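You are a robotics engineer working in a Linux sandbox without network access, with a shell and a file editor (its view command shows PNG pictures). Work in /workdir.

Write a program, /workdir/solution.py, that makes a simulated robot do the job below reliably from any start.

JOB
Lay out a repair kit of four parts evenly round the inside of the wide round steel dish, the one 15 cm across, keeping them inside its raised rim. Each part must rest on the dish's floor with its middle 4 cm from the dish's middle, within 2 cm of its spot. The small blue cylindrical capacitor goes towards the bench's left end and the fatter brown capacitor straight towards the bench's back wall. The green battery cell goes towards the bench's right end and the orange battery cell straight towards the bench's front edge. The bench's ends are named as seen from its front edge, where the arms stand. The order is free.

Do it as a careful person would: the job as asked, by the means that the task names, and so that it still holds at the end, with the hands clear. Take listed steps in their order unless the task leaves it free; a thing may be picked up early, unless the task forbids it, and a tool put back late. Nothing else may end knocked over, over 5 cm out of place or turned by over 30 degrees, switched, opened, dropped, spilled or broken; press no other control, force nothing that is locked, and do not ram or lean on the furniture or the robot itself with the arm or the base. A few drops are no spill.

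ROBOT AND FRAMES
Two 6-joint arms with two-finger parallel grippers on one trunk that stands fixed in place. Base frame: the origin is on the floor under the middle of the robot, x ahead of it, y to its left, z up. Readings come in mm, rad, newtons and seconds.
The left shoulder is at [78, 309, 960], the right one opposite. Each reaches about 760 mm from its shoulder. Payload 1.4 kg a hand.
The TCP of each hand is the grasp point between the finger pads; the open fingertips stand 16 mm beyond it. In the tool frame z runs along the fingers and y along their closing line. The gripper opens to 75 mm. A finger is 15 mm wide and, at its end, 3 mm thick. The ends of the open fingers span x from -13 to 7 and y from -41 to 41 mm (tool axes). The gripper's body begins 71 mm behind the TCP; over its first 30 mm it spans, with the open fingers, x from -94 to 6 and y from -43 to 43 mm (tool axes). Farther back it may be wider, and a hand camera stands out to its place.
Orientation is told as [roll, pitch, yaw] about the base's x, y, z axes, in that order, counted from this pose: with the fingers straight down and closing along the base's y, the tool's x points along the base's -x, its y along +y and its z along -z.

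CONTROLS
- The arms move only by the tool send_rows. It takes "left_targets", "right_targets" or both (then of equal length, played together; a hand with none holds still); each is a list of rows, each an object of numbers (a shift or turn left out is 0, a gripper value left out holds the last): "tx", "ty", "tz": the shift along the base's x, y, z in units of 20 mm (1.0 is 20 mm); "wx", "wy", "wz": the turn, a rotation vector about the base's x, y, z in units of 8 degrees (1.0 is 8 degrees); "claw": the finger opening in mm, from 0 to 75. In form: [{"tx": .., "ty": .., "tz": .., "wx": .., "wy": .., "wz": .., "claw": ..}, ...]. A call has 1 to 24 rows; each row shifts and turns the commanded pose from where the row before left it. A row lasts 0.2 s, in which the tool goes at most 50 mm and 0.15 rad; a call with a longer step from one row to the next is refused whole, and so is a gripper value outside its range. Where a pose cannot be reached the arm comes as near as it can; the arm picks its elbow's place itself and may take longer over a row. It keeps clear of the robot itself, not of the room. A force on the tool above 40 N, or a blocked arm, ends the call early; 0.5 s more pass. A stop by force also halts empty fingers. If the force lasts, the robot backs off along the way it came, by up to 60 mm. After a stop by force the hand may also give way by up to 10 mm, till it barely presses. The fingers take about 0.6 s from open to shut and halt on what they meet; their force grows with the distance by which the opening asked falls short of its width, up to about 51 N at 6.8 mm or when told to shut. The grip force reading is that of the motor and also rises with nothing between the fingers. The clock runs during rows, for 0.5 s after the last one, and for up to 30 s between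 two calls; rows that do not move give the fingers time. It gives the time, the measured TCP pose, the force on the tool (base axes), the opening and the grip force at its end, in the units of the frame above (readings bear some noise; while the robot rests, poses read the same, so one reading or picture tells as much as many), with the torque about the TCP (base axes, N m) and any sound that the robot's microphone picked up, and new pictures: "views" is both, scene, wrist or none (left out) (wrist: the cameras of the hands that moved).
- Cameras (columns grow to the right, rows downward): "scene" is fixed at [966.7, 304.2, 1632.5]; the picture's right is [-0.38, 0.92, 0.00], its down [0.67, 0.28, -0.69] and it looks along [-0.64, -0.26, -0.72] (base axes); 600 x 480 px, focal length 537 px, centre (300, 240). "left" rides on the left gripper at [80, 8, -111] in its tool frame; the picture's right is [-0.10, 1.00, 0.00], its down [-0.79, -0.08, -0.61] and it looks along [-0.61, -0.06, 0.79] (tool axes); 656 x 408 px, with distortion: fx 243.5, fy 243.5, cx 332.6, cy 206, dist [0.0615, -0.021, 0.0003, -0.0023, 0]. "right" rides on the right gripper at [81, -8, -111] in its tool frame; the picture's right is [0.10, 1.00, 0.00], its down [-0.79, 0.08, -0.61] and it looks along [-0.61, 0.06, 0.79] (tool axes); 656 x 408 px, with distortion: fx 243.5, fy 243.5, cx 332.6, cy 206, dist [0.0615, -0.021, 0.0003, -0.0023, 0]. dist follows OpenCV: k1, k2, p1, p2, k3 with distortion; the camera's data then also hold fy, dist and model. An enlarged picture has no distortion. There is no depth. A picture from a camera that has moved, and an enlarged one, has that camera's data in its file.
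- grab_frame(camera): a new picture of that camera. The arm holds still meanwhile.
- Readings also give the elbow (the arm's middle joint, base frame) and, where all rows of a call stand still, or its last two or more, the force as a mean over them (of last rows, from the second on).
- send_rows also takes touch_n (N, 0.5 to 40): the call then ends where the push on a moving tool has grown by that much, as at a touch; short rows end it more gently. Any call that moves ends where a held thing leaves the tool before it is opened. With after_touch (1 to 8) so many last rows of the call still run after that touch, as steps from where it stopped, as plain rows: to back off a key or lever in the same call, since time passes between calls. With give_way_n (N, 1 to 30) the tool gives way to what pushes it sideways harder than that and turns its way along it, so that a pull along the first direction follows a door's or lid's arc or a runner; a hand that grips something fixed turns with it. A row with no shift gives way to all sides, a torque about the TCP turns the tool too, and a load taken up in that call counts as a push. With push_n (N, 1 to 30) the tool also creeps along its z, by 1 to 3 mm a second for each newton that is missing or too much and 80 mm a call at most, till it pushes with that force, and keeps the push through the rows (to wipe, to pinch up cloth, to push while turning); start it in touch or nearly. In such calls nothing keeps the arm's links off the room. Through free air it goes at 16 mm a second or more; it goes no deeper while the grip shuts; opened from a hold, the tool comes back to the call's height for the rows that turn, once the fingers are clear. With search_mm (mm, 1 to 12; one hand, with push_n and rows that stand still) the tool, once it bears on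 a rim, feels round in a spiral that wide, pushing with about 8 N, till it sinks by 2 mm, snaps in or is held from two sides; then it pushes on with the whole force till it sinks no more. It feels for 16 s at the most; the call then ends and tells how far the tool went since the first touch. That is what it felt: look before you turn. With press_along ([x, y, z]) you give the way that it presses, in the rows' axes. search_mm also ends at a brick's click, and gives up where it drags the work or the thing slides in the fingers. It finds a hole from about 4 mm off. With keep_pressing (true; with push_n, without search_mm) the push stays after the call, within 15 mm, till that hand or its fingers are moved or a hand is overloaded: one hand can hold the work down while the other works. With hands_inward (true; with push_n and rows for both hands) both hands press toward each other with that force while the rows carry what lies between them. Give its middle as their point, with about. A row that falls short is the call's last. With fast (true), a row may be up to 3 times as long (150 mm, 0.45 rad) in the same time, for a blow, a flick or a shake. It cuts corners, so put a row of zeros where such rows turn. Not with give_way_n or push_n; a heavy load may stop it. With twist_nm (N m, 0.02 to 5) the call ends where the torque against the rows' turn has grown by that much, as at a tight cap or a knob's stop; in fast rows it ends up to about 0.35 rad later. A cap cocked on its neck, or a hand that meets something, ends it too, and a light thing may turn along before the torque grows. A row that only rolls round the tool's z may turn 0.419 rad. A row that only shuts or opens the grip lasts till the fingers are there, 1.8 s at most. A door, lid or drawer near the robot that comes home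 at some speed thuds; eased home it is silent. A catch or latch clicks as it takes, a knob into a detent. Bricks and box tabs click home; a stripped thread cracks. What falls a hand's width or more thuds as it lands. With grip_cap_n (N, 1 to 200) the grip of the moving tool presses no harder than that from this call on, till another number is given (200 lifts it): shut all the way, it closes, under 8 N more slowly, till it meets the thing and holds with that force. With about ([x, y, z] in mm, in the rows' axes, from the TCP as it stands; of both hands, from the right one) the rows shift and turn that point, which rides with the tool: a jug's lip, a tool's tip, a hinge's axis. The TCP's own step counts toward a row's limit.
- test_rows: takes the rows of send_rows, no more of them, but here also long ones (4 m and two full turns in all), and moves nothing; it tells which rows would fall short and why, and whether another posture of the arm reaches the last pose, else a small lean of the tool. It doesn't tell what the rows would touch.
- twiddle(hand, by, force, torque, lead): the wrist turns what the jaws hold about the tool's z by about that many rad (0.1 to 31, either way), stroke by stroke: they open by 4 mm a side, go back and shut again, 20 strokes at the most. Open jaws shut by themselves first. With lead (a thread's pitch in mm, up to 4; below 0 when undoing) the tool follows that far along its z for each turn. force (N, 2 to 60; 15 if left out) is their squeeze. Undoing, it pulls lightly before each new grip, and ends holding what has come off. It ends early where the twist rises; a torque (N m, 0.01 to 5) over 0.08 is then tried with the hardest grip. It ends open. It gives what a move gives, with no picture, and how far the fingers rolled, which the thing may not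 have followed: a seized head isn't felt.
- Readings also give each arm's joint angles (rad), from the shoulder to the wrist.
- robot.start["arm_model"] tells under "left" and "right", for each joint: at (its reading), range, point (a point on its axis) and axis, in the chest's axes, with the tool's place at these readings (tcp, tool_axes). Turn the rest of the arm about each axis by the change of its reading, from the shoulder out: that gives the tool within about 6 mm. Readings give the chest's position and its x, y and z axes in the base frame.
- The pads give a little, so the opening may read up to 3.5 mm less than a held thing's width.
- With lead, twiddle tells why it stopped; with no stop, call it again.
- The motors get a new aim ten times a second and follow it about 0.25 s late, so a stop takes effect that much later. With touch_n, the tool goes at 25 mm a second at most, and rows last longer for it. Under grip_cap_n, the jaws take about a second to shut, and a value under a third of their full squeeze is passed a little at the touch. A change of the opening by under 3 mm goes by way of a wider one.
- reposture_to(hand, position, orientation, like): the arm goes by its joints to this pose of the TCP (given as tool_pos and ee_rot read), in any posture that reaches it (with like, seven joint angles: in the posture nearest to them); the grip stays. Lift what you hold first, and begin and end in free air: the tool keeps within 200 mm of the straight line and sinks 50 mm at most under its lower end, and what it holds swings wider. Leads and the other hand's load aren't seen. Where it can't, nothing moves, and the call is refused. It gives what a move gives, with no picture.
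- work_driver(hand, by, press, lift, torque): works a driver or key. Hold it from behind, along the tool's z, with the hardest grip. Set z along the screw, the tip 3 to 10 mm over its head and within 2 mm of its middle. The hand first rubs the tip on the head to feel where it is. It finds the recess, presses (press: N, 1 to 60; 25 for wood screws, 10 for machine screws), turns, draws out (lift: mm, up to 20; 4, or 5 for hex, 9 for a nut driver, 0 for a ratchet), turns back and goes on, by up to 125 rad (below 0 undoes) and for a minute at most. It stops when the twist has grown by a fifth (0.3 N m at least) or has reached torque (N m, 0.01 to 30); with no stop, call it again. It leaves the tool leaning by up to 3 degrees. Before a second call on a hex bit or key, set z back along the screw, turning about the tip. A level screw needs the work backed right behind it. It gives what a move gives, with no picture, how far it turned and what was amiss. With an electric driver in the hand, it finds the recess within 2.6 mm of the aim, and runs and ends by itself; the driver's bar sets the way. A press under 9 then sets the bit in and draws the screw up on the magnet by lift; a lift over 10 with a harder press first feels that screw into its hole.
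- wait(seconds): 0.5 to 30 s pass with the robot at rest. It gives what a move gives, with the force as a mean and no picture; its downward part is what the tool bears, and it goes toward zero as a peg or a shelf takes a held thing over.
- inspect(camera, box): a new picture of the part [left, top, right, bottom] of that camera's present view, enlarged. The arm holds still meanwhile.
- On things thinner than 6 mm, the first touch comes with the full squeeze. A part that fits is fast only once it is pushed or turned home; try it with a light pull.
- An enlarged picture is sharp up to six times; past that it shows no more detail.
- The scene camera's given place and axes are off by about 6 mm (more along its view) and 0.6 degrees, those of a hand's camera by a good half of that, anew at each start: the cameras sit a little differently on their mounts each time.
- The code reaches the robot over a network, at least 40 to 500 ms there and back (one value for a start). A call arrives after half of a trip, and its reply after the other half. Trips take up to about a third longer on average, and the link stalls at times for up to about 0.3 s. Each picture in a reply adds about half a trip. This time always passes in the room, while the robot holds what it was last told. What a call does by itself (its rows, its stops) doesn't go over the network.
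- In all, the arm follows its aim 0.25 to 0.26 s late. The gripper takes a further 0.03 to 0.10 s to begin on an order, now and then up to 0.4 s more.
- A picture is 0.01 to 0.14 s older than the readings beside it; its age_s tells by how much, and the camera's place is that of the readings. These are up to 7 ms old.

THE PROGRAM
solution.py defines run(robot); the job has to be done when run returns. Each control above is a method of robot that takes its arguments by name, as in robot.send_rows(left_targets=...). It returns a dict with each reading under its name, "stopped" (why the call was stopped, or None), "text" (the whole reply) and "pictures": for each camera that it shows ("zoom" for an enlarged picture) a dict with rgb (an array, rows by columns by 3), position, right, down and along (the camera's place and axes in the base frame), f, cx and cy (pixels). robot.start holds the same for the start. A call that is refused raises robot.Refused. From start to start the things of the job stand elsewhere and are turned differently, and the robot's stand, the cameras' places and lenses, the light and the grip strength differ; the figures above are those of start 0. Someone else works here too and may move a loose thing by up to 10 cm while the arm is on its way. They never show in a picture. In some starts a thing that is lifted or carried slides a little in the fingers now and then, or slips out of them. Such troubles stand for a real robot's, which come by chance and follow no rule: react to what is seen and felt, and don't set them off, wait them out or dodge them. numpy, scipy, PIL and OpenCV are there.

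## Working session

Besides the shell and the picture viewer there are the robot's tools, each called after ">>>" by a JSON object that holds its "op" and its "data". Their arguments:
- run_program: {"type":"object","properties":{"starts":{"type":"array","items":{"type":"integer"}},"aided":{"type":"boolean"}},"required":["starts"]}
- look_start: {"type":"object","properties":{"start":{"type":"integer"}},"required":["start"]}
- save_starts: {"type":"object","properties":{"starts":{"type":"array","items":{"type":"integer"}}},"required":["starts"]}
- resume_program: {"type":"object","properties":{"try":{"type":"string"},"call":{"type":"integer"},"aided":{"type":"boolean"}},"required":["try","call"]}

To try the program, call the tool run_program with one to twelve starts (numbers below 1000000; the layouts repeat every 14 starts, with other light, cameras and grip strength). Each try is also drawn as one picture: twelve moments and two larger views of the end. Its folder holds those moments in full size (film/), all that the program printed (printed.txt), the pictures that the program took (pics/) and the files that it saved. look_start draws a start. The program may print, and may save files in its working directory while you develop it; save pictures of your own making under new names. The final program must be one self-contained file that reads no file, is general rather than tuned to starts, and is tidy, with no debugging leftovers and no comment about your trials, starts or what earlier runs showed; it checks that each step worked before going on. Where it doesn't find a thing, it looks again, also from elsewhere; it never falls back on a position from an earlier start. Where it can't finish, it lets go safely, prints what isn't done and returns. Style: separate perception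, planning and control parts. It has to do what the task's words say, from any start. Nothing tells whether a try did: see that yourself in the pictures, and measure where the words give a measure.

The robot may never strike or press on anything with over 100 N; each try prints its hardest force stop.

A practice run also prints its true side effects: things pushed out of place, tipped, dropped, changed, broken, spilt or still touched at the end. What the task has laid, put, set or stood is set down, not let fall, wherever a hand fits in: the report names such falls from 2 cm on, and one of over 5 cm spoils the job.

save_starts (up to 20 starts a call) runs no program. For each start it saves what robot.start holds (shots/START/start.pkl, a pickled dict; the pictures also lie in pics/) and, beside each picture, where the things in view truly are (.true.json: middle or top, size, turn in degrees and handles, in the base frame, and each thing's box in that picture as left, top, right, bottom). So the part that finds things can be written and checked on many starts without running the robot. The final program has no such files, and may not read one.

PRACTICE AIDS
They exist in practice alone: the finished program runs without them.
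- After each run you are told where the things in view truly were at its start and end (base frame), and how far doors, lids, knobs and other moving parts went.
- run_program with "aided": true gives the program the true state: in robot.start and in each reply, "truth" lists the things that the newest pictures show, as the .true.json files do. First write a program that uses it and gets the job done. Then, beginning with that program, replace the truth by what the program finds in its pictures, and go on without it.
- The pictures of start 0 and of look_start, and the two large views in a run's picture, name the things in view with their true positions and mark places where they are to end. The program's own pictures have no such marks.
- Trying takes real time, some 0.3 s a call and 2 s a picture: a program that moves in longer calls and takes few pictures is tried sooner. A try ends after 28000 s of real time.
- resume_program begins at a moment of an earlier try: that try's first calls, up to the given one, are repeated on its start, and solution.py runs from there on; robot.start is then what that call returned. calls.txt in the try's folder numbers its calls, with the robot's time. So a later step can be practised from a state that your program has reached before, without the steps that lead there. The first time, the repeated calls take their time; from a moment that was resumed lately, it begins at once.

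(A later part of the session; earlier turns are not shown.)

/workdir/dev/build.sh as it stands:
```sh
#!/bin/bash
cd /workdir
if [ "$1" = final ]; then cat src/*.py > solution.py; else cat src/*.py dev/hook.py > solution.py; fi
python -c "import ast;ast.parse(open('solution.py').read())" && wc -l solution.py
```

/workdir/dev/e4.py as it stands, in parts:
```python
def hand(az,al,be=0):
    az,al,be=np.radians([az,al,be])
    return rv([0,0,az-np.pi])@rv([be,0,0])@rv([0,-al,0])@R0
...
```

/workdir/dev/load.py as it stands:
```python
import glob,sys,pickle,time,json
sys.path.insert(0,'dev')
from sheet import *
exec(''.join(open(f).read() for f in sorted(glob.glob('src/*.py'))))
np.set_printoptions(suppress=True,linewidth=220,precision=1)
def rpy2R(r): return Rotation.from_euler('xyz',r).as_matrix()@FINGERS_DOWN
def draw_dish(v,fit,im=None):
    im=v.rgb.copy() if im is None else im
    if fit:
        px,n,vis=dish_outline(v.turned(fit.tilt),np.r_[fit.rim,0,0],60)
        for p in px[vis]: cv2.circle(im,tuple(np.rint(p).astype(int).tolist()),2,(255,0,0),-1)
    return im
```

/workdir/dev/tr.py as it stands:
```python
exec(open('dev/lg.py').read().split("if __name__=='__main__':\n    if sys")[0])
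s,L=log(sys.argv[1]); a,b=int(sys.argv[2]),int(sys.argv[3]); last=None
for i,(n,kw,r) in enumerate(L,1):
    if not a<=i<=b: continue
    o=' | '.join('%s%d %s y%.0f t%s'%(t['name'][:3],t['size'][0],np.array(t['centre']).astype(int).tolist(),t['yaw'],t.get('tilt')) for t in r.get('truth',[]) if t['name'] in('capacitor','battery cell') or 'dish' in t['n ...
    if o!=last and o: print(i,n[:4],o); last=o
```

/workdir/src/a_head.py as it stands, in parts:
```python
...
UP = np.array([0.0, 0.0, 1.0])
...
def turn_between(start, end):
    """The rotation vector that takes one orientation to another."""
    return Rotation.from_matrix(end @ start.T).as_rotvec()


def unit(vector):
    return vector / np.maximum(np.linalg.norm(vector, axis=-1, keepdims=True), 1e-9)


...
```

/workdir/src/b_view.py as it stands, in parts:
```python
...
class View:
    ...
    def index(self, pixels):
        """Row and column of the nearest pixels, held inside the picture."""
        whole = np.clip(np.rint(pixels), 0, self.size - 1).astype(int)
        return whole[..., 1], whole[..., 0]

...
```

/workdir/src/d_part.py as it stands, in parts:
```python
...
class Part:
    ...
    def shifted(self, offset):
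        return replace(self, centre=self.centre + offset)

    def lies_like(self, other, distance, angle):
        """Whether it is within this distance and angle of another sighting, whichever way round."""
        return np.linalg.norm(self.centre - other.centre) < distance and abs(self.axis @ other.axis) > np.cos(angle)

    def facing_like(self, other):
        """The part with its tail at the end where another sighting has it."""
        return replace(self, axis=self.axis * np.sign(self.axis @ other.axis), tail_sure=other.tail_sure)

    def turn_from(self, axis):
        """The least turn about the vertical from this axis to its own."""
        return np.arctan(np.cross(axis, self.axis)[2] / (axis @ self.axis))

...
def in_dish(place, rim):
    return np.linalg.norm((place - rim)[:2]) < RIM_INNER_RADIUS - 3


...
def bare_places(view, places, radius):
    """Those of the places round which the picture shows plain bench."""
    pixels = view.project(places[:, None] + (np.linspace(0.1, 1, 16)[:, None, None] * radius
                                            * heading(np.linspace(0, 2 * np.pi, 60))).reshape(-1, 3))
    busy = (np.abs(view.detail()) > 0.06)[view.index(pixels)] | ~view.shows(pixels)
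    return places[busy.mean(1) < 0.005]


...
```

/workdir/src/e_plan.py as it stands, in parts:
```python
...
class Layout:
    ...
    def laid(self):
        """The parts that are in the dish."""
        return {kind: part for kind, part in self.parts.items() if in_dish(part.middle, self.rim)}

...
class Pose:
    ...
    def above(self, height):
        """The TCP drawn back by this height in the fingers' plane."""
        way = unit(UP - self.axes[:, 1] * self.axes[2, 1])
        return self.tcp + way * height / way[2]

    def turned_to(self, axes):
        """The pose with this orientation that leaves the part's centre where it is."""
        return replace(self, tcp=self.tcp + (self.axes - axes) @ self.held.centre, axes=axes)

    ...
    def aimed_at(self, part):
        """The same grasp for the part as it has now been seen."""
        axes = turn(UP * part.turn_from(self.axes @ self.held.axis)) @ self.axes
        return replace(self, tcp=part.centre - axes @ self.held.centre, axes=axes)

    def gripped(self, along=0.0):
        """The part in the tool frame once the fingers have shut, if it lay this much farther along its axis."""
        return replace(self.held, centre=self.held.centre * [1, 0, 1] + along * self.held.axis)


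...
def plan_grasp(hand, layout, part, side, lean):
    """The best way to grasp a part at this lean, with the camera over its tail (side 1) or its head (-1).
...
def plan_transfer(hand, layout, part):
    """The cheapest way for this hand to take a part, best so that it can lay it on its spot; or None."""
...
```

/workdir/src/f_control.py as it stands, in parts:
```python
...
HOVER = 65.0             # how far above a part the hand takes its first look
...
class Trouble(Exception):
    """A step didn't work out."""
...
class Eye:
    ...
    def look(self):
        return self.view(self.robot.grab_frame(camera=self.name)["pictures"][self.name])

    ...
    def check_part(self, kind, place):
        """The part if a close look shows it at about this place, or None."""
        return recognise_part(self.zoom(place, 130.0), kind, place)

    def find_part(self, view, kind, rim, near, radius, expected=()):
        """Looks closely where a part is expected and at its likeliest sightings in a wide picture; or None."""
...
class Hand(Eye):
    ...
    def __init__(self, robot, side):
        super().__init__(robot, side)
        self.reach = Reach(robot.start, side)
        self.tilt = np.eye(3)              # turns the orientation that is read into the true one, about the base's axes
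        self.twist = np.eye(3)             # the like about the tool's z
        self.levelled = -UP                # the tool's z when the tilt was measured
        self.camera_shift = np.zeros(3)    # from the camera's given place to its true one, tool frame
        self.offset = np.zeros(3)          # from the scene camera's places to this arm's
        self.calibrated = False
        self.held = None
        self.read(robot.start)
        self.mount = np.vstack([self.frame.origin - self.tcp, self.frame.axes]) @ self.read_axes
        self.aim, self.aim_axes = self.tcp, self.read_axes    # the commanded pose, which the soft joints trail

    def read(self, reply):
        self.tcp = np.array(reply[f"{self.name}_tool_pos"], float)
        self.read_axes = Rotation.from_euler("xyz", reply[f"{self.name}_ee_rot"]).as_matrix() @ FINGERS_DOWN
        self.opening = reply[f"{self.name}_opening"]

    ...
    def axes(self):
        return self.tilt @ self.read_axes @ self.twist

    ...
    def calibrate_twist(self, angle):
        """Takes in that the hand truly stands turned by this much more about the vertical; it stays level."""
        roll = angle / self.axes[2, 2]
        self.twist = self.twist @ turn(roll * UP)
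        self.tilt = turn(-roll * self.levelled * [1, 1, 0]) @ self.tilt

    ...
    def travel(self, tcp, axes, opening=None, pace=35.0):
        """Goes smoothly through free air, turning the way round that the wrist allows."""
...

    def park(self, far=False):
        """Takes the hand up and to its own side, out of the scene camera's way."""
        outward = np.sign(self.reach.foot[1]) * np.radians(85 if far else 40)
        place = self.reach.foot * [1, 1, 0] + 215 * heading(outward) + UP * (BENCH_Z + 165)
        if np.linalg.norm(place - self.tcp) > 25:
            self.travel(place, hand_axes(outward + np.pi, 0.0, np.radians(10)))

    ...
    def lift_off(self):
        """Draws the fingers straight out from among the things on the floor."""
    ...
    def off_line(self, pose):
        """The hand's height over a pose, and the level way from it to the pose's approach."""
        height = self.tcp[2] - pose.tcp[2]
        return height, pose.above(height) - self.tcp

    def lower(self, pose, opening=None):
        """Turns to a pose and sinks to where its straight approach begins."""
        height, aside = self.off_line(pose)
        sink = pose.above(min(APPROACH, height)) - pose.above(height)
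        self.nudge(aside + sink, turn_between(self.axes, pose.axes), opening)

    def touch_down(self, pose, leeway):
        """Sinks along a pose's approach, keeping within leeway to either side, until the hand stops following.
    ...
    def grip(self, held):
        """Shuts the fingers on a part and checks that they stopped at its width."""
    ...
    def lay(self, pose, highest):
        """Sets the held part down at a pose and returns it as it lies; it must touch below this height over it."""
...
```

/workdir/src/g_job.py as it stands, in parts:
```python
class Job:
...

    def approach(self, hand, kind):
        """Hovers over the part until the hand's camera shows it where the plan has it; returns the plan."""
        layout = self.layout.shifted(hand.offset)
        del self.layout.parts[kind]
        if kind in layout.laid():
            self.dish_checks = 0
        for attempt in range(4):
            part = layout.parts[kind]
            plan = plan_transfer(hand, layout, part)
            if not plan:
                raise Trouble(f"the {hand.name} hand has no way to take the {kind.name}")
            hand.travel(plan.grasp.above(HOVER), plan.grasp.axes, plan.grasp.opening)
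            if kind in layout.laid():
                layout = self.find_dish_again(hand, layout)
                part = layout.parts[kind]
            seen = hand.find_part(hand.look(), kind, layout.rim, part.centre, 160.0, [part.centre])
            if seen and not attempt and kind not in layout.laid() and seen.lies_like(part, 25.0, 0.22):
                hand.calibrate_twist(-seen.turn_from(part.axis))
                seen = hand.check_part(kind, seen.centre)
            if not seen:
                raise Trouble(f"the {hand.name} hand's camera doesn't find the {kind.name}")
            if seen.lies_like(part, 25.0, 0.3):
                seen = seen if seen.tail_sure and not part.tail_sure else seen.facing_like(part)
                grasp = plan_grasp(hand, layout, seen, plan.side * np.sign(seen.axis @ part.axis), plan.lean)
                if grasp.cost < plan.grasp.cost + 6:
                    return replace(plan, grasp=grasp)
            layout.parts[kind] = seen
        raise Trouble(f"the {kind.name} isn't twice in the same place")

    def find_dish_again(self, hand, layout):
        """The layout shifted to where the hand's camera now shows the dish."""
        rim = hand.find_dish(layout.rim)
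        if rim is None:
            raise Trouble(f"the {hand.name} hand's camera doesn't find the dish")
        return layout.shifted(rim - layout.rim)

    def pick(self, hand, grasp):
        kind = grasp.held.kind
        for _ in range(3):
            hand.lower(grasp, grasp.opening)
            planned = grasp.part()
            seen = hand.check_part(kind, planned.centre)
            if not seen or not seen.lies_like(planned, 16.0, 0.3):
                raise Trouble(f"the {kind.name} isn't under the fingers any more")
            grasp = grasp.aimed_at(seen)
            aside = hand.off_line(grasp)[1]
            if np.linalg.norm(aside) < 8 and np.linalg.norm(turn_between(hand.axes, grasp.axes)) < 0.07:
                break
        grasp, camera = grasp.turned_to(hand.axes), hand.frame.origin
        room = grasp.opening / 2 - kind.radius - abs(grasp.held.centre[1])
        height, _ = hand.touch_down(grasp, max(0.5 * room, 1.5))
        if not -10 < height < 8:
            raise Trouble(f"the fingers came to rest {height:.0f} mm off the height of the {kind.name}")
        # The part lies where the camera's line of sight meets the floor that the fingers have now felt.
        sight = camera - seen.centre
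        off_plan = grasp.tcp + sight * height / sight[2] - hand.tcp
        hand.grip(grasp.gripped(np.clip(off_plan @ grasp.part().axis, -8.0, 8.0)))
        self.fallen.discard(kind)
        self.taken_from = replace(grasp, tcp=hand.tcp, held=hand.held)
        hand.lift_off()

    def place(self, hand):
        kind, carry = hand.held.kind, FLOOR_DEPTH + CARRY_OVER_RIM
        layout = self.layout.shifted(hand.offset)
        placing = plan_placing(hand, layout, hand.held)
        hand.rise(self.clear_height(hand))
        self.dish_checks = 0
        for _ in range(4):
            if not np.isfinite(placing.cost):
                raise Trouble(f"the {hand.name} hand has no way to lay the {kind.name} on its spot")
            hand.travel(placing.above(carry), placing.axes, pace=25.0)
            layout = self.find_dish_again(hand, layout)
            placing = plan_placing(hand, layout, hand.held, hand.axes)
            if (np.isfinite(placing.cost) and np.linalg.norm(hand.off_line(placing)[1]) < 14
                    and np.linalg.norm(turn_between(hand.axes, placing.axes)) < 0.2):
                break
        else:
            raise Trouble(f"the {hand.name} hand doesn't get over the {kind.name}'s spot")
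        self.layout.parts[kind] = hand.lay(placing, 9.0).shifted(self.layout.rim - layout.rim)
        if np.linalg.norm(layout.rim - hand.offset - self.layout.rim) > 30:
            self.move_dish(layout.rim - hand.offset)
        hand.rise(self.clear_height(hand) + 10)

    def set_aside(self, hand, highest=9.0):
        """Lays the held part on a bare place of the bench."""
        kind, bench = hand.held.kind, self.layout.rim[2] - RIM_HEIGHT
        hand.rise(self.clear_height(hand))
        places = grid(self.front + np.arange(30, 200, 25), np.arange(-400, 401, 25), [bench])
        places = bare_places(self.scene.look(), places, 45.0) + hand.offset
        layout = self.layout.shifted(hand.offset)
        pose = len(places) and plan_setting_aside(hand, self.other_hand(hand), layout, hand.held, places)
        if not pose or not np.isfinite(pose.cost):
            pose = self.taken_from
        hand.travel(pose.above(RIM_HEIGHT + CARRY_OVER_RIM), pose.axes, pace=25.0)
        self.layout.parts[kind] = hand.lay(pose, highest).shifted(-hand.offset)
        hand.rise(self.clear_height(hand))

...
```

```bash
cd /workdir && head -120 runs/008_start7/notes.txt | cut -c1-200
```

```text
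1 t2 travel  | left [ 225.2  436.5 1014.8] [-141.    0.   10.] o74.9
2 t5 travel  | right [ 222.6 -436.8 1013.1] [140.   0.  10.] o74.9
3 t5 find_dish <dish [ 437.3 -137.   884.1] tilt[ 0.  0. -0.] s0.96> 
4 t5 find_dish <dish [ 436.3 -137.2  883.5] tilt[-0.  0. -0.] s0.87> 
5 t5 recognise_part <blu [383.9 186.  847.8] ax[0.06, -1.0, -0.0] m1.71 1> 
6 t5 recognise_part <bro [501.2 323.2 849.3] ax[0.04, -1.0, -0.0] m1.67 1> 
7 t5 recognise_part <gre [ 452.2 -360.3  848.6] ax[0.02, -1.0, -0.0] m1.86 1> 
8 t5 recognise_part <ora [ 535.2 -371.3  848.6] ax[0.0, -1.0, -0.0] m1.85 1> 
8 t5 survey  blu 282 bro 455 gre 188 ora 276
9 t21 travel  | right [ 406.7 -150.9  976.1] [-157.   -0.   20.] o60.1
10 t21 find_camera_shift [ 1.8 -1.  -2.8] 1.00 
11 t21 find_dish <dish [ 427.7 -135.6  890. ] tilt[-1.9 -1.  -0. ] s0.81> 
12 t27 travel  | right [365.2 177.5 936.7] [-87.   9.  32.] o29.0
14 t27 recognise_part <blu [368.7 187.4 854.2] ax[-0.07, -1.0, -0.0] m1.74 1> 
14 t27 calibrate_twist  | right [365.2 177.5 936.7] [-80.  13.  34.] o29.0
15 t27 recognise_part <blu [372.5 192.1 854.2] ax[0.06, -1.0, -0.0] m1.75 1> 
15 t27 approach <side 1 lean 32 True <pose [370.2 185.4 866.8] [-87.  12.  32.] o30 c1.6>> 
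16 t32 lower  | right [363.7 188.1 893.6] [-86.  12.  33.] o29.0
17 t32 recognise_part <blu [372.5 191.6 854.2] ax[0.02, -1.0, -0.0] m1.67 1> 
25 t42 touch_down 0.96 5.70 | right [370.3 185.5 867.7] [-86.  12.  33.] o29.1
26 t46 grip  | right [366.9 186.3 869.2] [-86.  11.  33.] o11.6
29 t51 lift_off  | right [364.7 185.2 892.5] [-86.  11.  31.] o11.6
30 t52 rise  | right [358.7 184.3 922. ] [-86.  11.  31.] o11.5
31 t56 travel  | right [428.4 -92.9 928. ] [-179.   -0.   32.] o11.5
32 t56 find_dish <dish [ 432.2 -135.6  890.8] tilt[ 0.2 -0.7 -0. ] s0.87> 
33 t60 lower  | right [434.8 -96.7 915.1] [180.  -0.  33.] o11.5
42 t69 touch_down -0.05 5.40 | right [435.3 -96.1 881.8] [180.  -0.  33.] o11.5
45 t73 release  | right [435.2 -95.8 882.2] [179.  -1.  33.] o22.4
47 t76 lift_off  | right [434.8 -96.9 898.6] [179.   0.  31.] o22.4
48 t77 rise  | right [435.5 -96.3 936.4] [179.   0.  31.] o22.4
49 t80 travel  | right [ 399.1 -147.9  983.4] [-156.    0.   20.] o60.1
50 t80 find_dish <dish [ 426.9 -133.2  889.6] tilt[-0.1  0.6 -0. ] s0.81> 
52 t80 recognise_part <blu [431.2 -92.3 867.8] ax[-1.0, 0.02, 0.0] m1.73 1> 
52 t80 inspect_dish  blu 2 bro 455 gre 188 ora 276
53 t86 travel  | right [ 222.5 -438.9 1019.2] [140.   0.  10.] o60.1
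54 t86 find_dish <dish [ 437.4 -136.9  884.3] tilt[-0.  0. -0.] s0.95> 
55 t86 find_dish <dish [ 436.5 -137.1  883.7] tilt[-0.  0. -0.] s0.87> 
56 t86 recognise_part <bro [501.3 324.4 849.5] ax[0.06, -1.0, -0.0] m1.66 1> 
57 t86 recognise_part <gre [ 452.3 -360.2  848.8] ax[0.02, -1.0, -0.0] m1.84 1> 
58 t86 recognise_part <ora [ 535.4 -371.1  848.8] ax[0.0, -1.0, -0.0] m1.87 1> 
58 t86 survey  blu 2 bro 456 gre 188 ora 276
60 t99 travel  | left [389.1 -79.9 965.6] [131.   0.  19.] o60.3
61 t99 find_camera_shift [-1.6  2.2  3.8] 1.00 
62 t99 find_dish <dish [ 426.8 -147.3  898.1] tilt[ 3.6  0.6 -0. ] s0.80> 
63 t107 travel  | left [489.8 321.6 947.4] [94. -1. 36.] o31.9
65 t107 recognise_part <bro [494.5 336.3 863.8] ax[0.02, -1.0, -0.0] m1.53 1> 
65 t107 calibrate_twist  | left [489.8 321.6 947.4] [96.  0. 36.] o31.9
66 t107 recognise_part <bro [492.8 332.4 863.8] ax[0.09, -1.0, -0.0] m1.48 1> 
66 t107 approach <side -1 lean 37 True <pose [491.6 340.4 873.6] [95. -3. 37.] o32 c0.1>> 
67 t111 lower  | left [487.7 340.3 897.7] [95. -2. 37.] o31.9
68 t111 recognise_part <bro [494.3 346.  863.8] ax[0.07, -1.0, -0.0] m1.26 1> 
69 t114 lower  | left [490.4 353.1 897.4] [94. -3. 37.] o31.9
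70 t114 recognise_part <bro [494.5 348.6 863.8] ax[0.08, -1.0, -0.0] m1.16 1> 
82 t128 touch_down -5.59 5.40 | left [496.6 356.9 868. ] [94. -4. 37.] o31.9
85 t134 release  | left [498.2 357.5 868.8] [94. -4. 38.] o26.0
87 t136 lift_off  | left [497.8 356.3 886.6] [94. -3. 38.] o25.6
89 t140 rise  | left [474.3 351.3 936.4] [94. -2. 38.] o25.6
89 t140 rise  | right [ 222.5 -438.9 1019.2] [140.   0.  10.] o60.1
89 t140 recover  TROUBLE the fingers shut to 0.0 mm, which isn't the brown capacitor's width
91 t146 travel  | left [ 224.6  436.4 1017.7] [-140.    0.   10.] o25.6
92 t146 find_dish <dish [ 437.2 -137.1  884. ] tilt[ 0.  0. -0.] s0.96> 
93 t146 find_dish <dish [ 436.5 -137.1  883.7] tilt[-0.  0. -0.] s0.87> 
94 t146 recognise_part <bro [501.1 324.5 849.4] ax[0.1, -1.0, -0.0] m1.63 1> 
95 t146 recognise_part <gre [ 452.5 -359.7  848.8] ax[0.03, -1.0, -0.0] m1.85 1> 
96 t146 recognise_part <ora [ 535.3 -371.2  848.8] ax[0.0, -1.0, -0.0] m1.86 1> 
96 t146 survey  blu 2 bro 456 gre 187 ora 276
98 t160 travel  | left [489.7 323.9 942.9] [96. -0. 36.] o32.0
100 t160 recognise_part <bro [492.3 336.8 863.8] ax[-0.1, 1.0, 0.0] m1.55 0> 
100 t160 calibrate_twist  | left [489.7 323.9 942.9] [96. -0. 36.] o32.0
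101 t160 recognise_part <bro [492.7 330.9 863.8] ax[0.08, -1.0, -0.0] m1.50 1> 
101 t160 approach <side -1 lean 37 True <pose [491.5 338.9 873.6] [95. -3. 37.] o32 c0.1>> 
102 t164 lower  | left [491.1 337.1 899.3] [94. -3. 37.] o32.0
103 t164 recognise_part <bro [494.3 344.2 863.8] ax[0.09, -1.0, -0.0] m1.29 1> 
104 t166 lower  | left [490.6 351.2 896.5] [95. -3. 37.] o32.0
105 t166 recognise_part <bro [494.5 348.5 863.8] ax[0.08, -1.0, -0.0] m1.20 1> 
116 t179 touch_down -5.57 5.50 | left [496.8 357.6 868. ] [95. -4. 37.] o32.0
119 t185 release  | left [497.2 355.8 869.1] [95. -4. 38.] o26.0
121 t188 lift_off  | left [496.1 355.4 883.4] [95. -3. 38.] o26.0
122 t190 rise  | left [490.1 353.8 929.5] [95. -2. 38.] o26.0
122 t190 rise  | right [ 222.5 -438.9 1019.2] [140.   0.  10.] o60.1
122 t190 recover  TROUBLE the fingers shut to 0.2 mm, which isn't the brown capacitor's width
124 t197 travel  | left [ 225.7  437.1 1019.7] [-141.    0.    9.] o26.0
125 t197 find_dish <dish [ 437.2 -137.   884. ] tilt[ 0.  0. -0.] s0.96> 
126 t197 find_dish <dish [ 436.5 -137.1  883.7] tilt[-0.  0. -0.] s0.87> 
127 t197 recognise_part <bro [500.6 322.7 849.5] ax[0.01, -1.0, -0.0] m1.67 1> 
128 t197 recognise_part <gre [ 452.6 -359.5  848.8] ax[0.0, -1.0, -0.0] m1.84 1> 
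129 t197 recognise_part <ora [ 535.4 -371.2  848.8] ax[0.01, -1.0, -0.0] m1.87 1> 
129 t197 survey  blu 2 bro 454 gre 187 ora 276
131 t210 travel  | left [485.9 322.  944.7] [91. -3. 36.] o31.9
133 t210 recognise_part <bro [492.5 330.7 863.9] ax[0.09, -1.0, -0.0] m1.48 1> 
133 t210 calibrate_twist  | left [485.9 322.  944.7] [87. -5. 37.] o31.9
134 t210 recognise_part <bro [495.8 331.5 863.9] ax[0.02, -1.0, -0.0] m1.53 1> 
134 t210 approach <side -1 lean 37 True <pose [495.2 339.6 873.6] [91. -3. 37.] o32 c0.1>> 
135 t215 lower  | left [495.6 336.1 902.1] [90. -4. 37.] o31.9
136 t215 recognise_part <bro [495.8 342.2 863.9] ax[0.03, -1.0, -0.0] m1.39 1> 
137 t217 lower  | left [493.  349.  893.9] [92. -3. 37.] o31.9
138 t217 recognise_part <bro [494.5 347.5 863.9] ax[0.01, -1.0, -0.0] m1.13 1> 
149 t230 touch_down -6.61 5.30 | left [496.9 356.1 867. ] [93. -3. 37.] o31.9
152 t236 release  | left [490.8 355.1 867.6] [93. -2. 38.] o24.9
155 t240 lift_off  | left [492.4 355.7 886.2] [93. -2. 38.] o24.9
156 t242 rise  | left [474.1 351.8 934. ] [93. -1. 38.] o24.9
156 t242 rise  | right [ 222.5 -438.9 1019.2] [140.   0.  10.] o60.1
156 t242 recover  TROUBLE the fingers shut to 0.1 mm, which isn't the brown capacitor's width
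158 t249 travel  | left [ 225.6  437.4 1020.1] [-140.    0.   10.] o24.9
159 t249 find_dish <dish [ 437.5 -136.7  884.6] tilt[-0.  0. -0.] s0.94> 
160 t249 find_dish <dish [ 436.5 -137.1  883.7] tilt[-0.  0. -0.] s0.86> 
161 t249 recognise_part <bro [500.7 323.9 849.4] ax[0.1, -1.0, -0.0] m1.65 1> 
162 t249 recognise_part <gre [ 452.5 -359.5  848.8] ax[0.01, -1.0, -0.0] m1.85 1> 
163 t249 recognise_part <ora [ 535.3 -371.2  848.8] ax[0.02, -1.0, -0.0] m1.86 1> 
163 t249 survey  blu 2 bro 455 gre 187 ora 276
164 t260 travel  | right [ 521.7 -370.6  932.9] [91. -1. 20.] o31.3
166 t260 recognise_part <ora [ 528.1 -371.9  854.8] ax[0.08, -1.0, -0.0] m1.88 1> 
166 t260 calibrate_twist  | right [ 521.7 -370.6  932.9] [88. -2. 21.] o31.3
167 t260 recognise_part <ora [ 530.3 -374.1  854.8] ax[0.02, -1.0, -0.0] m1.89 1> 
167 t260 approach <side -1 lean 20 True <pose [ 530.3 -375.2  865.2] [91.  0. 20.] o31 c0.0>> 
168 t264 lower  | right [ 533.6 -373.8  893.6] [91. -1. 21.] o31.3
169 t264 recognise_part <ora [ 529.7 -376.4  854.8] ax[0.02, -1.0, -0.0] m1.87 1> 
178 t275 touch_down 2.22 5.50 | right [ 531.1 -377.   867.4] [91. -0. 21.] o31.0
179 t277 grip  | right [ 533.5 -377.5  867.5] [91. -1. 21.] o13.6
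181 t280 lift_off  | right [ 531.8 -377.4  886.1] [91.  0. 21.] o13.6
```

```bash
cd /workdir && grep -n "inspect_dish\|release\|grip\|TROUBLE" runs/008_start9/notes.txt | cut -c1-150; python dev/tr.py 008_start9 1 999 | cut -c1-220 | tail -40
```

```text
22:29 t48 grip  | left [555.4 292.5 871.2] [-93.   6.  26.] o11.2
29:47 t71 release  | left [557.3 100.7 888. ] [180.   4.  26.] o22.4
35:53 t75 inspect_dish  blu 1 bro 326 gre 318 ora 350
52:75 t108 grip  | left [618.6 406.3 876.7] [-92.  18.  33.] o15.3
59:94 t137 release  | left [592.7  48.4 893.7] [100. -17.  33.] o25.5
67:103 t145 inspect_dish  blu 2 bro 3 gre 318 ora 350
88:134 t193 release  | right [ 564.9 -327.8  867.2] [-91.   9.  38.] o23.9
92:137 t197 recover  TROUBLE the fingers shut to 0.1 mm, which isn't the green cell's width
108:160 t230 grip  | right [ 580.6 -261.6  870.1] [ 90. -16.  38.] o13.7
115:184 t262 release  | right [519.8  70.3 883.4] [-138.   -9.   38.] o24.3
124:193 t267 inspect_dish  blu 1 bro 5 gre 317 ora 20
138:210 t300 grip  | left [526.3  68.1 889.2] [-136.    6.   26.] o13.4
145:227 t322 release  | left [515.7  56.8 886.6] [110.   0.  26.] o24.3
154:236 t328 inspect_dish  blu 0 bro 4 gre 317 ora 5
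168:255 t361 grip  | right [ 556.7 -282.6  868.6] [98. -6. 37.] o13.5
175:275 t390 release  | right [560.4  38.6 885.9] [-130.   13.   39.] o23.9
186:286 t395 inspect_dish  blu 1 bro 5 gre 12 ora 4
199:298 t413 inspect_dish  blu 1 bro 6 gre 16 ora 6
211:316 t447 grip  | left [559.3  23.1 890. ] [-128.   16.   33.] o13.8
218:336 t472 release  | left [549.2  21.3 890.8] [180.   5.  33.] o24.8
228:346 t477 inspect_dish  blu 2 bro 4 gre 6 ora 5
240:357 t498 inspect_dish  blu 4 bro 2 gre 5 ora 4
222 send cap43 [551, 108, 870] y-179 t0 | ste150 [555, 69, 871] y-90 t0 | cap49 [595, 68, 872] y103 t45 | bat50 [555, -289, 857] y-81 t0 | bat50 [517, 67, 871] y-71 t4
224 send cap43 [551, 108, 870] y-179 t0 | ste150 [555, 69, 871] y-90 t0 | cap49 [595, 68, 872] y103 t45 | bat50 [555, -289, 857] y-81 t0 | bat50 [518, 66, 871] y-71 t4
226 send cap43 [551, 108, 870] y-179 t0 | ste150 [555, 69, 871] y-90 t0 | cap49 [595, 68, 872] y103 t45 | bat50 [555, -289, 857] y-81 t0 | bat50 [518, 66, 871] y-71 t0
255 send cap43 [551, 108, 870] y-179 t0 | ste150 [555, 69, 871] y-90 t0 | cap49 [595, 68, 872] y103 t45 | bat50 [558, -289, 857] y-80 t0 | bat50 [518, 66, 871] y-71 t0
256 send cap43 [551, 108, 870] y-179 t0 | ste150 [555, 69, 871] y-90 t0 | cap49 [595, 68, 872] y103 t45 | bat50 [559, -289, 866] y-80 t1 | bat50 [518, 66, 871] y-71 t0
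257 send cap43 [551, 108, 870] y-179 t0 | ste150 [555, 69, 871] y-90 t0 | cap49 [595, 68, 872] y103 t45 | bat50 [554, -289, 867] y-80 t2 | bat50 [518, 66, 871] y-71 t0
258 send cap43 [551, 108, 870] y-179 t0 | ste150 [555, 69, 871] y-90 t0 | cap49 [595, 68, 872] y103 t45 | bat50 [555, -289, 877] y-80 t2 | bat50 [518, 66, 871] y-71 t0
259 send cap43 [551, 108, 870] y-179 t0 | ste150 [555, 69, 871] y-90 t0 | cap49 [595, 68, 872] y103 t45 | bat50 [552, -290, 912] y-80 t2 | bat50 [518, 66, 871] y-71 t0
260 send cap43 [551, 108, 870] y-179 t0 | ste150 [555, 69, 871] y-90 t0 | cap49 [595, 68, 872] y103 t45 | bat50 [555, -8, 924] y37 t15 | bat50 [518, 66, 871] y-71 t0
261 send cap43 [551, 108, 870] y-179 t0 | ste150 [555, 69, 871] y-90 t0 | cap49 [595, 68, 872] y103 t45 | bat50 [557, 32, 922] y52 t18 | bat50 [518, 66, 871] y-71 t0
263 send cap43 [551, 108, 870] y-179 t0 | ste150 [555, 69, 871] y-90 t0 | cap49 [595, 68, 872] y103 t45 | bat50 [554, 38, 900] y53 t17 | bat50 [518, 66, 871] y-71 t0
264 send cap43 [551, 108, 870] y-179 t0 | ste150 [555, 69, 871] y-90 t0 | cap49 [595, 68, 872] y103 t45 | bat50 [554, 38, 892] y53 t17 | bat50 [518, 66, 871] y-71 t0
265 send cap43 [551, 108, 870] y-179 t0 | ste150 [555, 69, 871] y-90 t0 | cap49 [595, 68, 872] y103 t45 | bat50 [555, 39, 886] y53 t17 | bat50 [518, 66, 871] y-71 t0
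266 send cap43 [551, 108, 870] y-179 t0 | ste150 [555, 69, 871] y-90 t0 | cap49 [595, 68, 872] y103 t45 | bat50 [555, 39, 884] y53 t17 | bat50 [518, 66, 871] y-71 t0
267 send cap43 [551, 108, 870] y-179 t0 | ste150 [555, 69, 871] y-90 t0 | cap49 [595, 68, 872] y103 t45 | bat50 [555, 39, 879] y53 t17 | bat50 [518, 66, 871] y-71 t0
268 send cap43 [551, 108, 870] y-179 t0 | ste150 [555, 69, 871] y-90 t0 | cap49 [595, 68, 872] y103 t45 | bat50 [556, 40, 878] y53 t17 | bat50 [518, 66, 871] y-71 t0
269 send cap43 [551, 108, 870] y-179 t0 | ste150 [555, 69, 871] y-90 t0 | cap49 [595, 68, 872] y103 t45 | bat50 [556, 40, 874] y53 t17 | bat50 [518, 66, 871] y-71 t0
270 send cap43 [551, 108, 870] y-179 t0 | ste150 [555, 69, 871] y-90 t0 | cap49 [595, 68, 872] y103 t45 | bat50 [557, 40, 872] y53 t17 | bat50 [518, 66, 871] y-71 t0
271 send cap43 [551, 108, 870] y-179 t0 | ste150 [555, 69, 871] y-90 t0 | cap49 [595, 68, 872] y103 t45 | bat50 [559, 42, 872] y53 t17 | bat50 [518, 66, 871] y-71 t0
272 send cap43 [551, 108, 870] y-179 t0 | ste150 [555, 69, 871] y-90 t0 | cap49 [595, 68, 872] y103 t45 | bat50 [561, 43, 872] y54 t18 | bat50 [518, 66, 871] y-71 t0
273 send cap43 [551, 108, 870] y-179 t0 | ste150 [555, 69, 871] y-90 t0 | cap49 [595, 68, 872] y103 t45 | bat50 [561, 43, 873] y54 t18 | bat50 [518, 66, 871] y-71 t0
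274 send cap43 [551, 108, 870] y-179 t0 | ste150 [555, 69, 871] y-90 t0 | cap49 [595, 68, 872] y103 t45 | bat50 [564, 40, 871] y51 t0 | bat50 [518, 66, 871] y-71 t0
316 send cap43 [551, 108, 870] y-179 t0 | ste150 [555, 69, 871] y-90 t0 | cap49 [595, 68, 872] y103 t45 | bat50 [570, 36, 871] y50 t3 | bat50 [519, 66, 871] y-71 t0
317 send cap43 [551, 108, 870] y-179 t0 | ste150 [555, 69, 871] y-90 t0 | cap49 [595, 68, 872] y103 t45 | bat50 [563, 40, 877] y50 t5 | bat50 [519, 66, 871] y-71 t0
318 send cap43 [551, 108, 870] y-179 t0 | ste150 [555, 69, 871] y-90 t0 | cap49 [595, 68, 872] y103 t45 | bat50 [561, 41, 889] y50 t5 | bat50 [519, 66, 871] y-71 t0
319 send cap43 [551, 108, 870] y-179 t0 | ste150 [555, 69, 871] y-90 t0 | cap49 [595, 68, 872] y103 t45 | bat50 [557, 44, 905] y50 t6 | bat50 [519, 66, 871] y-71 t0
320 send cap43 [551, 108, 870] y-179 t0 | ste150 [555, 69, 871] y-90 t0 | cap49 [595, 68, 872] y103 t45 | bat50 [555, 45, 909] y50 t6 | bat50 [519, 66, 871] y-71 t0
321 send cap43 [551, 108, 870] y-179 t0 | ste150 [555, 69, 871] y-90 t0 | cap49 [595, 68, 872] y103 t45 | bat50 [556, 32, 911] y-2 t15 | bat50 [519, 66, 871] y-71 t0
323 send cap43 [551, 108, 870] y-179 t0 | ste150 [555, 69, 871] y-90 t0 | cap49 [595, 68, 872] y103 t45 | bat50 [556, 32, 896] y-2 t15 | bat50 [519, 66, 871] y-71 t0
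324 send cap43 [551, 108, 870] y-179 t0 | ste150 [555, 69, 871] y-90 t0 | cap49 [595, 68, 872] y103 t45 | bat50 [555, 32, 890] y-2 t15 | bat50 [519, 66, 871] y-71 t0
325 send cap43 [551, 108, 870] y-179 t0 | ste150 [555, 69, 871] y-90 t0 | cap49 [595, 68, 872] y103 t45 | bat50 [556, 31, 888] y-2 t15 | bat50 [519, 66, 871] y-71 t0
326 send cap43 [551, 108, 870] y-179 t0 | ste150 [555, 69, 871] y-90 t0 | cap49 [595, 68, 872] y103 t45 | bat50 [556, 31, 885] y-2 t14 | bat50 [519, 66, 871] y-71 t0
327 send cap43 [551, 108, 870] y-179 t0 | ste150 [555, 69, 871] y-90 t0 | cap49 [595, 68, 872] y103 t45 | bat50 [556, 32, 882] y-2 t15 | bat50 [519, 66, 871] y-71 t0
328 send cap43 [551, 108, 870] y-179 t0 | ste150 [555, 69, 871] y-90 t0 | cap49 [595, 68, 872] y103 t45 | bat50 [557, 31, 881] y-2 t14 | bat50 [519, 66, 871] y-71 t0
329 send cap43 [551, 108, 870] y-179 t0 | ste150 [555, 69, 871] y-90 t0 | cap49 [595, 68, 872] y103 t45 | bat50 [556, 32, 875] y-2 t15 | bat50 [519, 66, 871] y-71 t0
330 send cap43 [551, 108, 870] y-179 t0 | ste150 [555, 69, 871] y-90 t0 | cap49 [595, 68, 872] y103 t45 | bat50 [557, 31, 875] y-2 t14 | bat50 [519, 66, 871] y-71 t0
331 send cap43 [551, 108, 870] y-179 t0 | ste150 [555, 69, 871] y-90 t0 | cap49 [595, 68, 872] y103 t45 | bat50 [557, 31, 872] y-2 t14 | bat50 [519, 66, 871] y-71 t0
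332 send cap43 [551, 108, 870] y-179 t0 | ste150 [555, 69, 871] y-90 t0 | cap49 [595, 68, 872] y103 t45 | bat50 [558, 30, 872] y-2 t14 | bat50 [519, 66, 871] y-71 t0
333 send cap43 [551, 108, 870] y-179 t0 | ste150 [555, 69, 871] y-90 t0 | cap49 [595, 68, 872] y103 t45 | bat50 [559, 30, 872] y-2 t14 | bat50 [519, 66, 871] y-71 t0
335 send cap43 [551, 108, 870] y-179 t0 | ste150 [555, 69, 871] y-90 t0 | cap49 [595, 68, 872] y103 t45 | bat50 [559, 30, 871] y1 t30 | bat50 [519, 66, 871] y-71 t0
```

```bash
cd /workdir && python dev/lg.py pics 008_start7 13 14 17 64 66 68
```

```text
(no output)
```

View /workdir/dev/a.png

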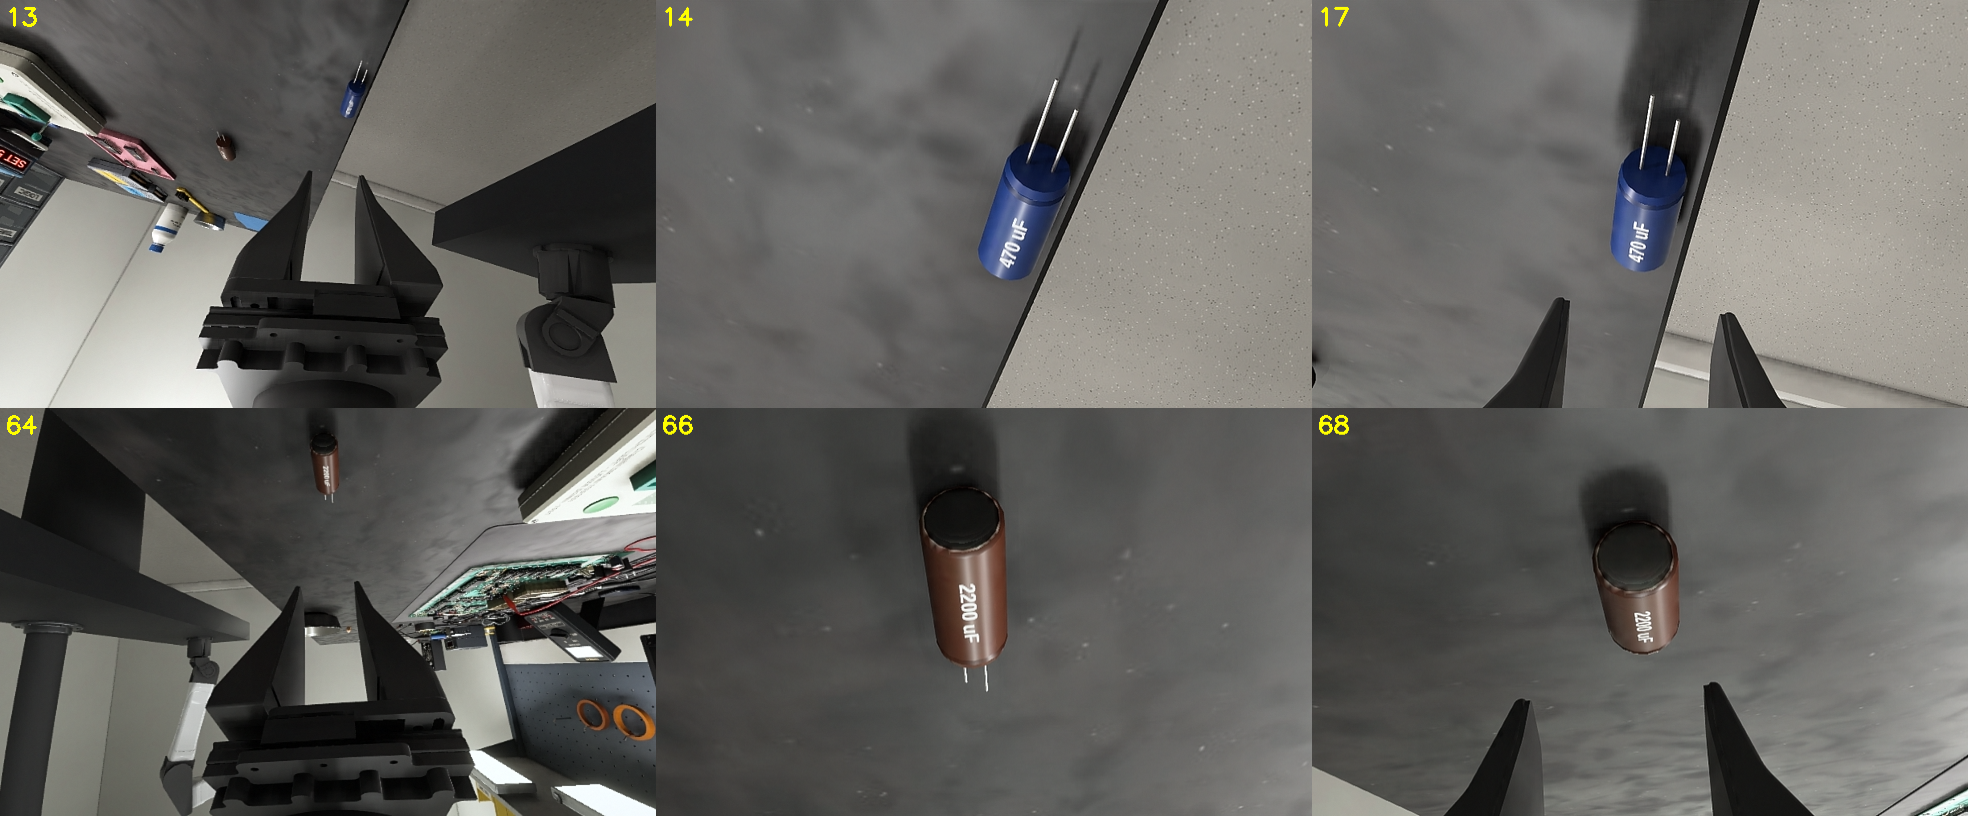

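```bash
cd /workdir && python - <<'E'
import re
p='src/g_job.py'; s=open(p).read()
a=s.index("    def approach(self"); b=s.index("    def find_dish_again")
s=s[:a]+'''    def approach(self, hand, kind):
        """Hovers over the part until the hand's camera shows it where the plan has it; returns the plan."""
        inside = kind in self.layout.laid()
        layout = self.layout.shifted(hand.offset + UP * hand.bench_error * (not inside))
        del self.layout.parts[kind]
        if inside:
            self.dish_checks = 0
        for attempt in range(4):
            plan = plan_transfer(hand, layout, layout.parts[kind])
            if not plan:
                raise Trouble(f"the {hand.name} hand has no way to take the {kind.name}")
            hand.hover(plan.grasp)
            if inside:
                layout = self.find_dish_again(hand, layout)
            part = layout.parts[kind]
            seen = hand.find_part(hand.look(), kind, layout.rim, part.centre, 160.0, [part.centre])
            if seen and not attempt and not inside and seen.lies_like(part, 25.0, 0.22):
                hand.calibrate_twist(-seen.turn_from(part.axis))
                seen = hand.check_part(kind, seen.centre)
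            if not seen:
                raise Trouble(f"the {hand.name} hand's camera doesn't find the {kind.name}")
            if seen.lies_like(part, 25.0, 0.3):
                seen = seen if seen.tail_sure and not part.tail_sure else seen.facing_like(part)
                # On the bench so small a difference is the arm's own error, which holds for the neighbours too.
                layout = layout.shifted((seen.centre - part.centre) * (not inside))
                grasp = plan_grasp(hand, layout, seen, plan.side * np.sign(seen.axis @ part.axis), plan.lean)
                if grasp.cost < plan.grasp.cost + 6:
                    return replace(plan, grasp=grasp)
            layout.parts[kind] = seen
        raise Trouble(f"the {kind.name} isn't twice in the same place")

'''+s[b:]
a=s.index("    def pick(self"); b=s.index("    def place(self")
s=s[:a]+'''    def line_up(self, hand, grasp):
        """Brings the open fingers just over the part; returns the grasp as a close look corrects it."""
        kind = grasp.held.kind
        for _ in range(3):
            hand.lower(grasp, grasp.opening)
            planned = grasp.part()
            seen = hand.check_part(kind, planned.centre)
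            if not seen or not seen.lies_like(planned, 18.0, 0.3):
                raise Trouble(f"the {kind.name} isn't under the fingers any more")
            grasp = grasp.aimed_at(seen)
            aside = hand.off_line(grasp)[1]
            if np.linalg.norm(aside) < 8 and np.linalg.norm(turn_between(hand.axes, grasp.axes)) < 0.07:
                break
        return grasp.turned_to(hand.axes)

    def pick(self, hand, grasp):
        """Feels for the floor on both sides of the part, and grips it once it is seen between the fingertips."""
        kind, first = grasp.held.kind, grasp.part().centre
        for _ in range(3):
            grasp = self.line_up(hand, grasp)
            planned, sight = grasp.part(), hand.frame.origin - grasp.part().centre
            room = grasp.opening / 2 - kind.radius - abs(grasp.held.centre[1])
            height, _ = hand.touch_down(grasp, max(0.5 * room, 1.5))
            if not -14 < height < 8:
                raise Trouble(f"the fingers came to rest {height:.0f} mm off the height of the {kind.name}")
            # The part lies where the camera's line of sight met the floor that the fingers have now felt.
            expected = planned.shifted(sight * height / sight[2])
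            seen = hand.check_part(kind, expected.centre)
            grasp = grasp.aimed_at(seen if seen and seen.lies_like(expected, 14.0, 0.3) else expected)
            along = (grasp.tcp - hand.tcp) @ planned.axis
            if abs(along) < 6:
                break
            hand.lift_off()
        else:
            raise Trouble(f"the fingers don't come down beside the {kind.name}")
        hand.grip(grasp.gripped(along))
        if not in_dish(first, self.layout.rim + hand.offset):
            hand.bench_error += grasp.part().centre[2] - first[2]
        self.fallen.discard(kind)
        self.taken_from = replace(grasp, tcp=hand.tcp, held=hand.held)
        hand.lift_off()

'''+s[b:]
s=s.replace("places = bare_places(self.scene.look(), places, 45.0) + hand.offset\n        layout = self.layout.shifted(hand.offset)",
"offset = hand.offset + UP * hand.bench_error\n        places, layout = bare_places(self.scene.look(), places, 45.0) + offset, self.layout.shifted(offset)")
s=s.replace("hand.lay(pose, highest).shifted(-hand.offset)","hand.lay(pose, highest).shifted(-offset)")
open(p,'w').write(s)
p='src/f_control.py'; s=open(p).read()
s=s.replace("""        self.calibrated = False
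""","""        self.bench_error = 0.0             # how much higher than that the fingers have felt the bench
        self.calibrated = False
""")
s=s.replace('''        """Takes in that the hand truly stands turned by this much more about the vertical; it stays level."""
        roll = angle / self.axes[2, 2]''','''        """Takes in half of a measured turn of the hand about the vertical; the hand stays level."""
        roll = 0.5 * angle / self.axes[2, 2]''')
s=s.replace('''    def park(self, far=False):''','''    def hover(self, grasp):
        """Goes over a grasp, drawn back so that the part is well inside the camera's picture."""
        self.travel(grasp.above(HOVER) + 15 * unit(grasp.axes[:, 0] * [1, 1, 0]), grasp.axes, grasp.opening)

    def park(self, far=False):''',1)
open(p,'w').write(s)
E
dev/build.sh
```

```text
1444 solution.py
```

>>> {"op": "run_program", "data": {"starts": [7,9,5,8], "aided": true}}

```text
start 7: the program ran to its end; ended at 371 s after 253 calls; force stops 0; side effects: none; picture: runs/009_start7/film.png
truly, at the start (base frame, mm): capacitor middle [380.0, 174.0, 856.0], turned -90.0 degrees; steel parts dish middle [428.0, -138.0, 871.0], turned -90.0 degrees; capacitor middle [498.0, 310.0, 858.0], turned -90.0 degrees; battery cell middle [441.0, -365.0, 857.0], turned -90.0 degrees; battery cell middle [524.0, -376.0, 857.0], turned -90.0 degrees; windowed chip middle [653.0, 428.0, 859.0], turned -92.0 degrees; spare memory chip middle [652.0, 485.0, 858.0], turned -95.0 degrees; blue wiping cloth middle [474.0, 728.0, 851.0]; chip tray middle [672.0, 450.0, 854.0], turned -90.0 degrees; tester socket lever middle [685.0, 339.0, 901.0], turned to 0.0 degrees (shut 0.0, open 85.0); windowed chip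 middle [691.0, 428.0, 859.0], turned -87.0 degrees; spare memory chip middle [692.0, 485.0, 858.0], turned -86.0 degrees; flux brush middle [642.0, 650.0, 860.0], turned -86.0 degrees; test key middle [692.0, 280.0, 878.0], slid to -0.0 (shut 0.0, open 2.0)
truly, at the end (base frame, mm): capacitor middle [425.0, -99.0, 870.0], turned 180.0 degrees; steel parts dish middle [428.0, -138.0, 871.0], turned -90.0 degrees; capacitor middle [472.0, -147.0, 872.0], turned -72.0 degrees; battery cell middle [435.0, -177.0, 871.0], turned 179.0 degrees; battery cell middle [388.0, -133.0, 871.0], turned 90.0 degrees; red test probe middle [634.0, -416.0, 856.0], turned -90.0 degrees
truly, parts that move: tester socket lever turns from 0 (shut) to 85 (open) degrees: 0 at the start, 0 to 0 on the way, 0 at the end; test key slides from 0 (shut) to 2 (open) mm: -0 at the start, -0 to -0 on the way, -0 at the end; top tool cabinet drawer slides from 0 (shut) to 335 (open) mm: 0 at the start, 0 to 0 on the way, 0 at the end; colour trimmer turns from 0 (shut) to 240 (open) degrees: 40 at the start, 40 to 40 on the way, 40 at the end
All four parts lie on their spots.
calls 253 time 369.4 cpu 73

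start 9: the program ran to its end; ended at 499 s after 372 calls; force stops 0; side effects: none; picture: runs/009_start9/film.png
truly, at the start (base frame, mm): capacitor middle [555.0, 286.0, 856.0], turned -90.0 degrees; steel parts dish middle [555.0, 69.0, 871.0], turned -90.0 degrees; capacitor middle [615.0, 393.0, 858.0], turned -90.0 degrees; battery cell middle [554.0, -290.0, 857.0], turned -90.0 degrees; battery cell middle [581.0, -276.0, 857.0], turned -90.0 degrees; blue wiping cloth middle [524.0, 778.0, 851.0]
truly, at the end (base frame, mm): capacitor middle [567.0, 111.0, 870.0], turned -9.0 degrees; steel parts dish middle [555.0, 69.0, 871.0], turned -90.0 degrees; capacitor middle [602.0, 68.0, 872.0], turned 95.0 degrees; battery cell middle [564.0, 29.0, 871.0], turned 170.0 degrees; battery cell middle [512.0, 69.0, 871.0], turned 100.0 degrees
truly, parts that move: test key slides from 0 (shut) to 2 (open) mm: -0 at the start, -0 to -0 on the way, -0 at the end; tester socket lever turns from 0 (shut) to 85 (open) degrees: 0 at the start, 0 to 0 on the way, 0 at the end; colour trimmer turns from 0 (shut) to 240 (open) degrees: 40 at the start, 40 to 40 on the way, 40 at the end; eraser timer dial turns from 0 (shut) to 270 (open) degrees: 0 at the start, 0 to 0 on the way, 0 at the end
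All four parts lie on their spots.
calls 372 time 497.8 cpu 100

start 5: the program ran to its end; ended at 552 s after 388 calls; force stops 0; side effects: none; picture: runs/009_start5/film.png
truly, at the start (base frame, mm): capacitor middle [429.0, 237.0, 856.0], turned -90.0 degrees; steel parts dish middle [424.0, -63.0, 871.0], turned -90.0 degrees; capacitor middle [528.0, 190.0, 858.0], turned -90.0 degrees; battery cell middle [449.0, -330.0, 857.0], turned -90.0 degrees; battery cell middle [534.0, -316.0, 857.0], turned -90.0 degrees; red test probe middle [634.0, -366.0, 856.0], turned -90.0 degrees; red banana plug middle [666.0, -345.0, 855.0], turned 63.0 degrees
truly, at the end (base frame, mm): capacitor middle [427.0, -20.0, 870.0], turned -179.0 degrees; steel parts dish middle [425.0, -63.0, 871.0], turned -90.0 degrees; capacitor middle [470.0, -72.0, 872.0], turned -75.0 degrees; battery cell middle [431.0, -105.0, 871.0], turned 160.0 degrees; battery cell middle [384.0, -59.0, 871.0], turned 90.0 degrees; red test probe middle [634.0, -366.0, 856.0], turned -90.0 degrees
truly, parts that move: test key slides from 0 (shut) to 2 (open) mm: -0 at the start, -0 to -0 on the way, -0 at the end; tester socket lever turns from 0 (shut) to 85 (open) degrees: 0 at the start, 0 to 0 on the way, 0 at the end; colour trimmer turns from 0 (shut) to 240 (open) degrees: 40 at the start, 40 to 40 on the way, 40 at the end
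All four parts lie on their spots.
calls 388 time 550.5 cpu 98

start 8: the program ran to its end; ended at 609 s after 469 calls; force stops 0; side effects: none; picture: runs/009_start8/film.png
truly, at the start (base frame, mm): capacitor middle [431.0, 293.0, 856.0], turned -90.0 degrees; steel parts dish middle [494.0, 18.0, 871.0], turned -90.0 degrees; capacitor middle [492.0, 316.0, 858.0], turned -90.0 degrees; battery cell middle [499.0, -278.0, 857.0], turned -90.0 degrees; battery cell middle [602.0, -263.0, 857.0], turned -90.0 degrees
truly, at the end (base frame, mm): capacitor middle [500.0, 54.0, 870.0], turned 177.0 degrees; steel parts dish middle [494.0, 18.0, 871.0], turned -90.0 degrees; capacitor middle [537.0, 25.0, 872.0], turned -98.0 degrees; battery cell middle [498.0, -24.0, 871.0], turned 177.0 degrees; battery cell middle [459.0, 17.0, 871.0], turned -83.0 degrees
truly, parts that move: colour trimmer turns from 0 (shut) to 240 (open) degrees: 40 at the start, 40 to 40 on the way, 40 at the end; test key slides from 0 (shut) to 2 (open) mm: -0 at the start, -0 to -0 on the way, -0 at the end; tester socket lever turns from 0 (shut) to 85 (open) degrees: 0 at the start, 0 to 0 on the way, 0 at the end
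Trying anew: the fingers don't come down beside the orange cell.
All four parts lie on their spots.
calls 469 time 608.0 cpu 119
```

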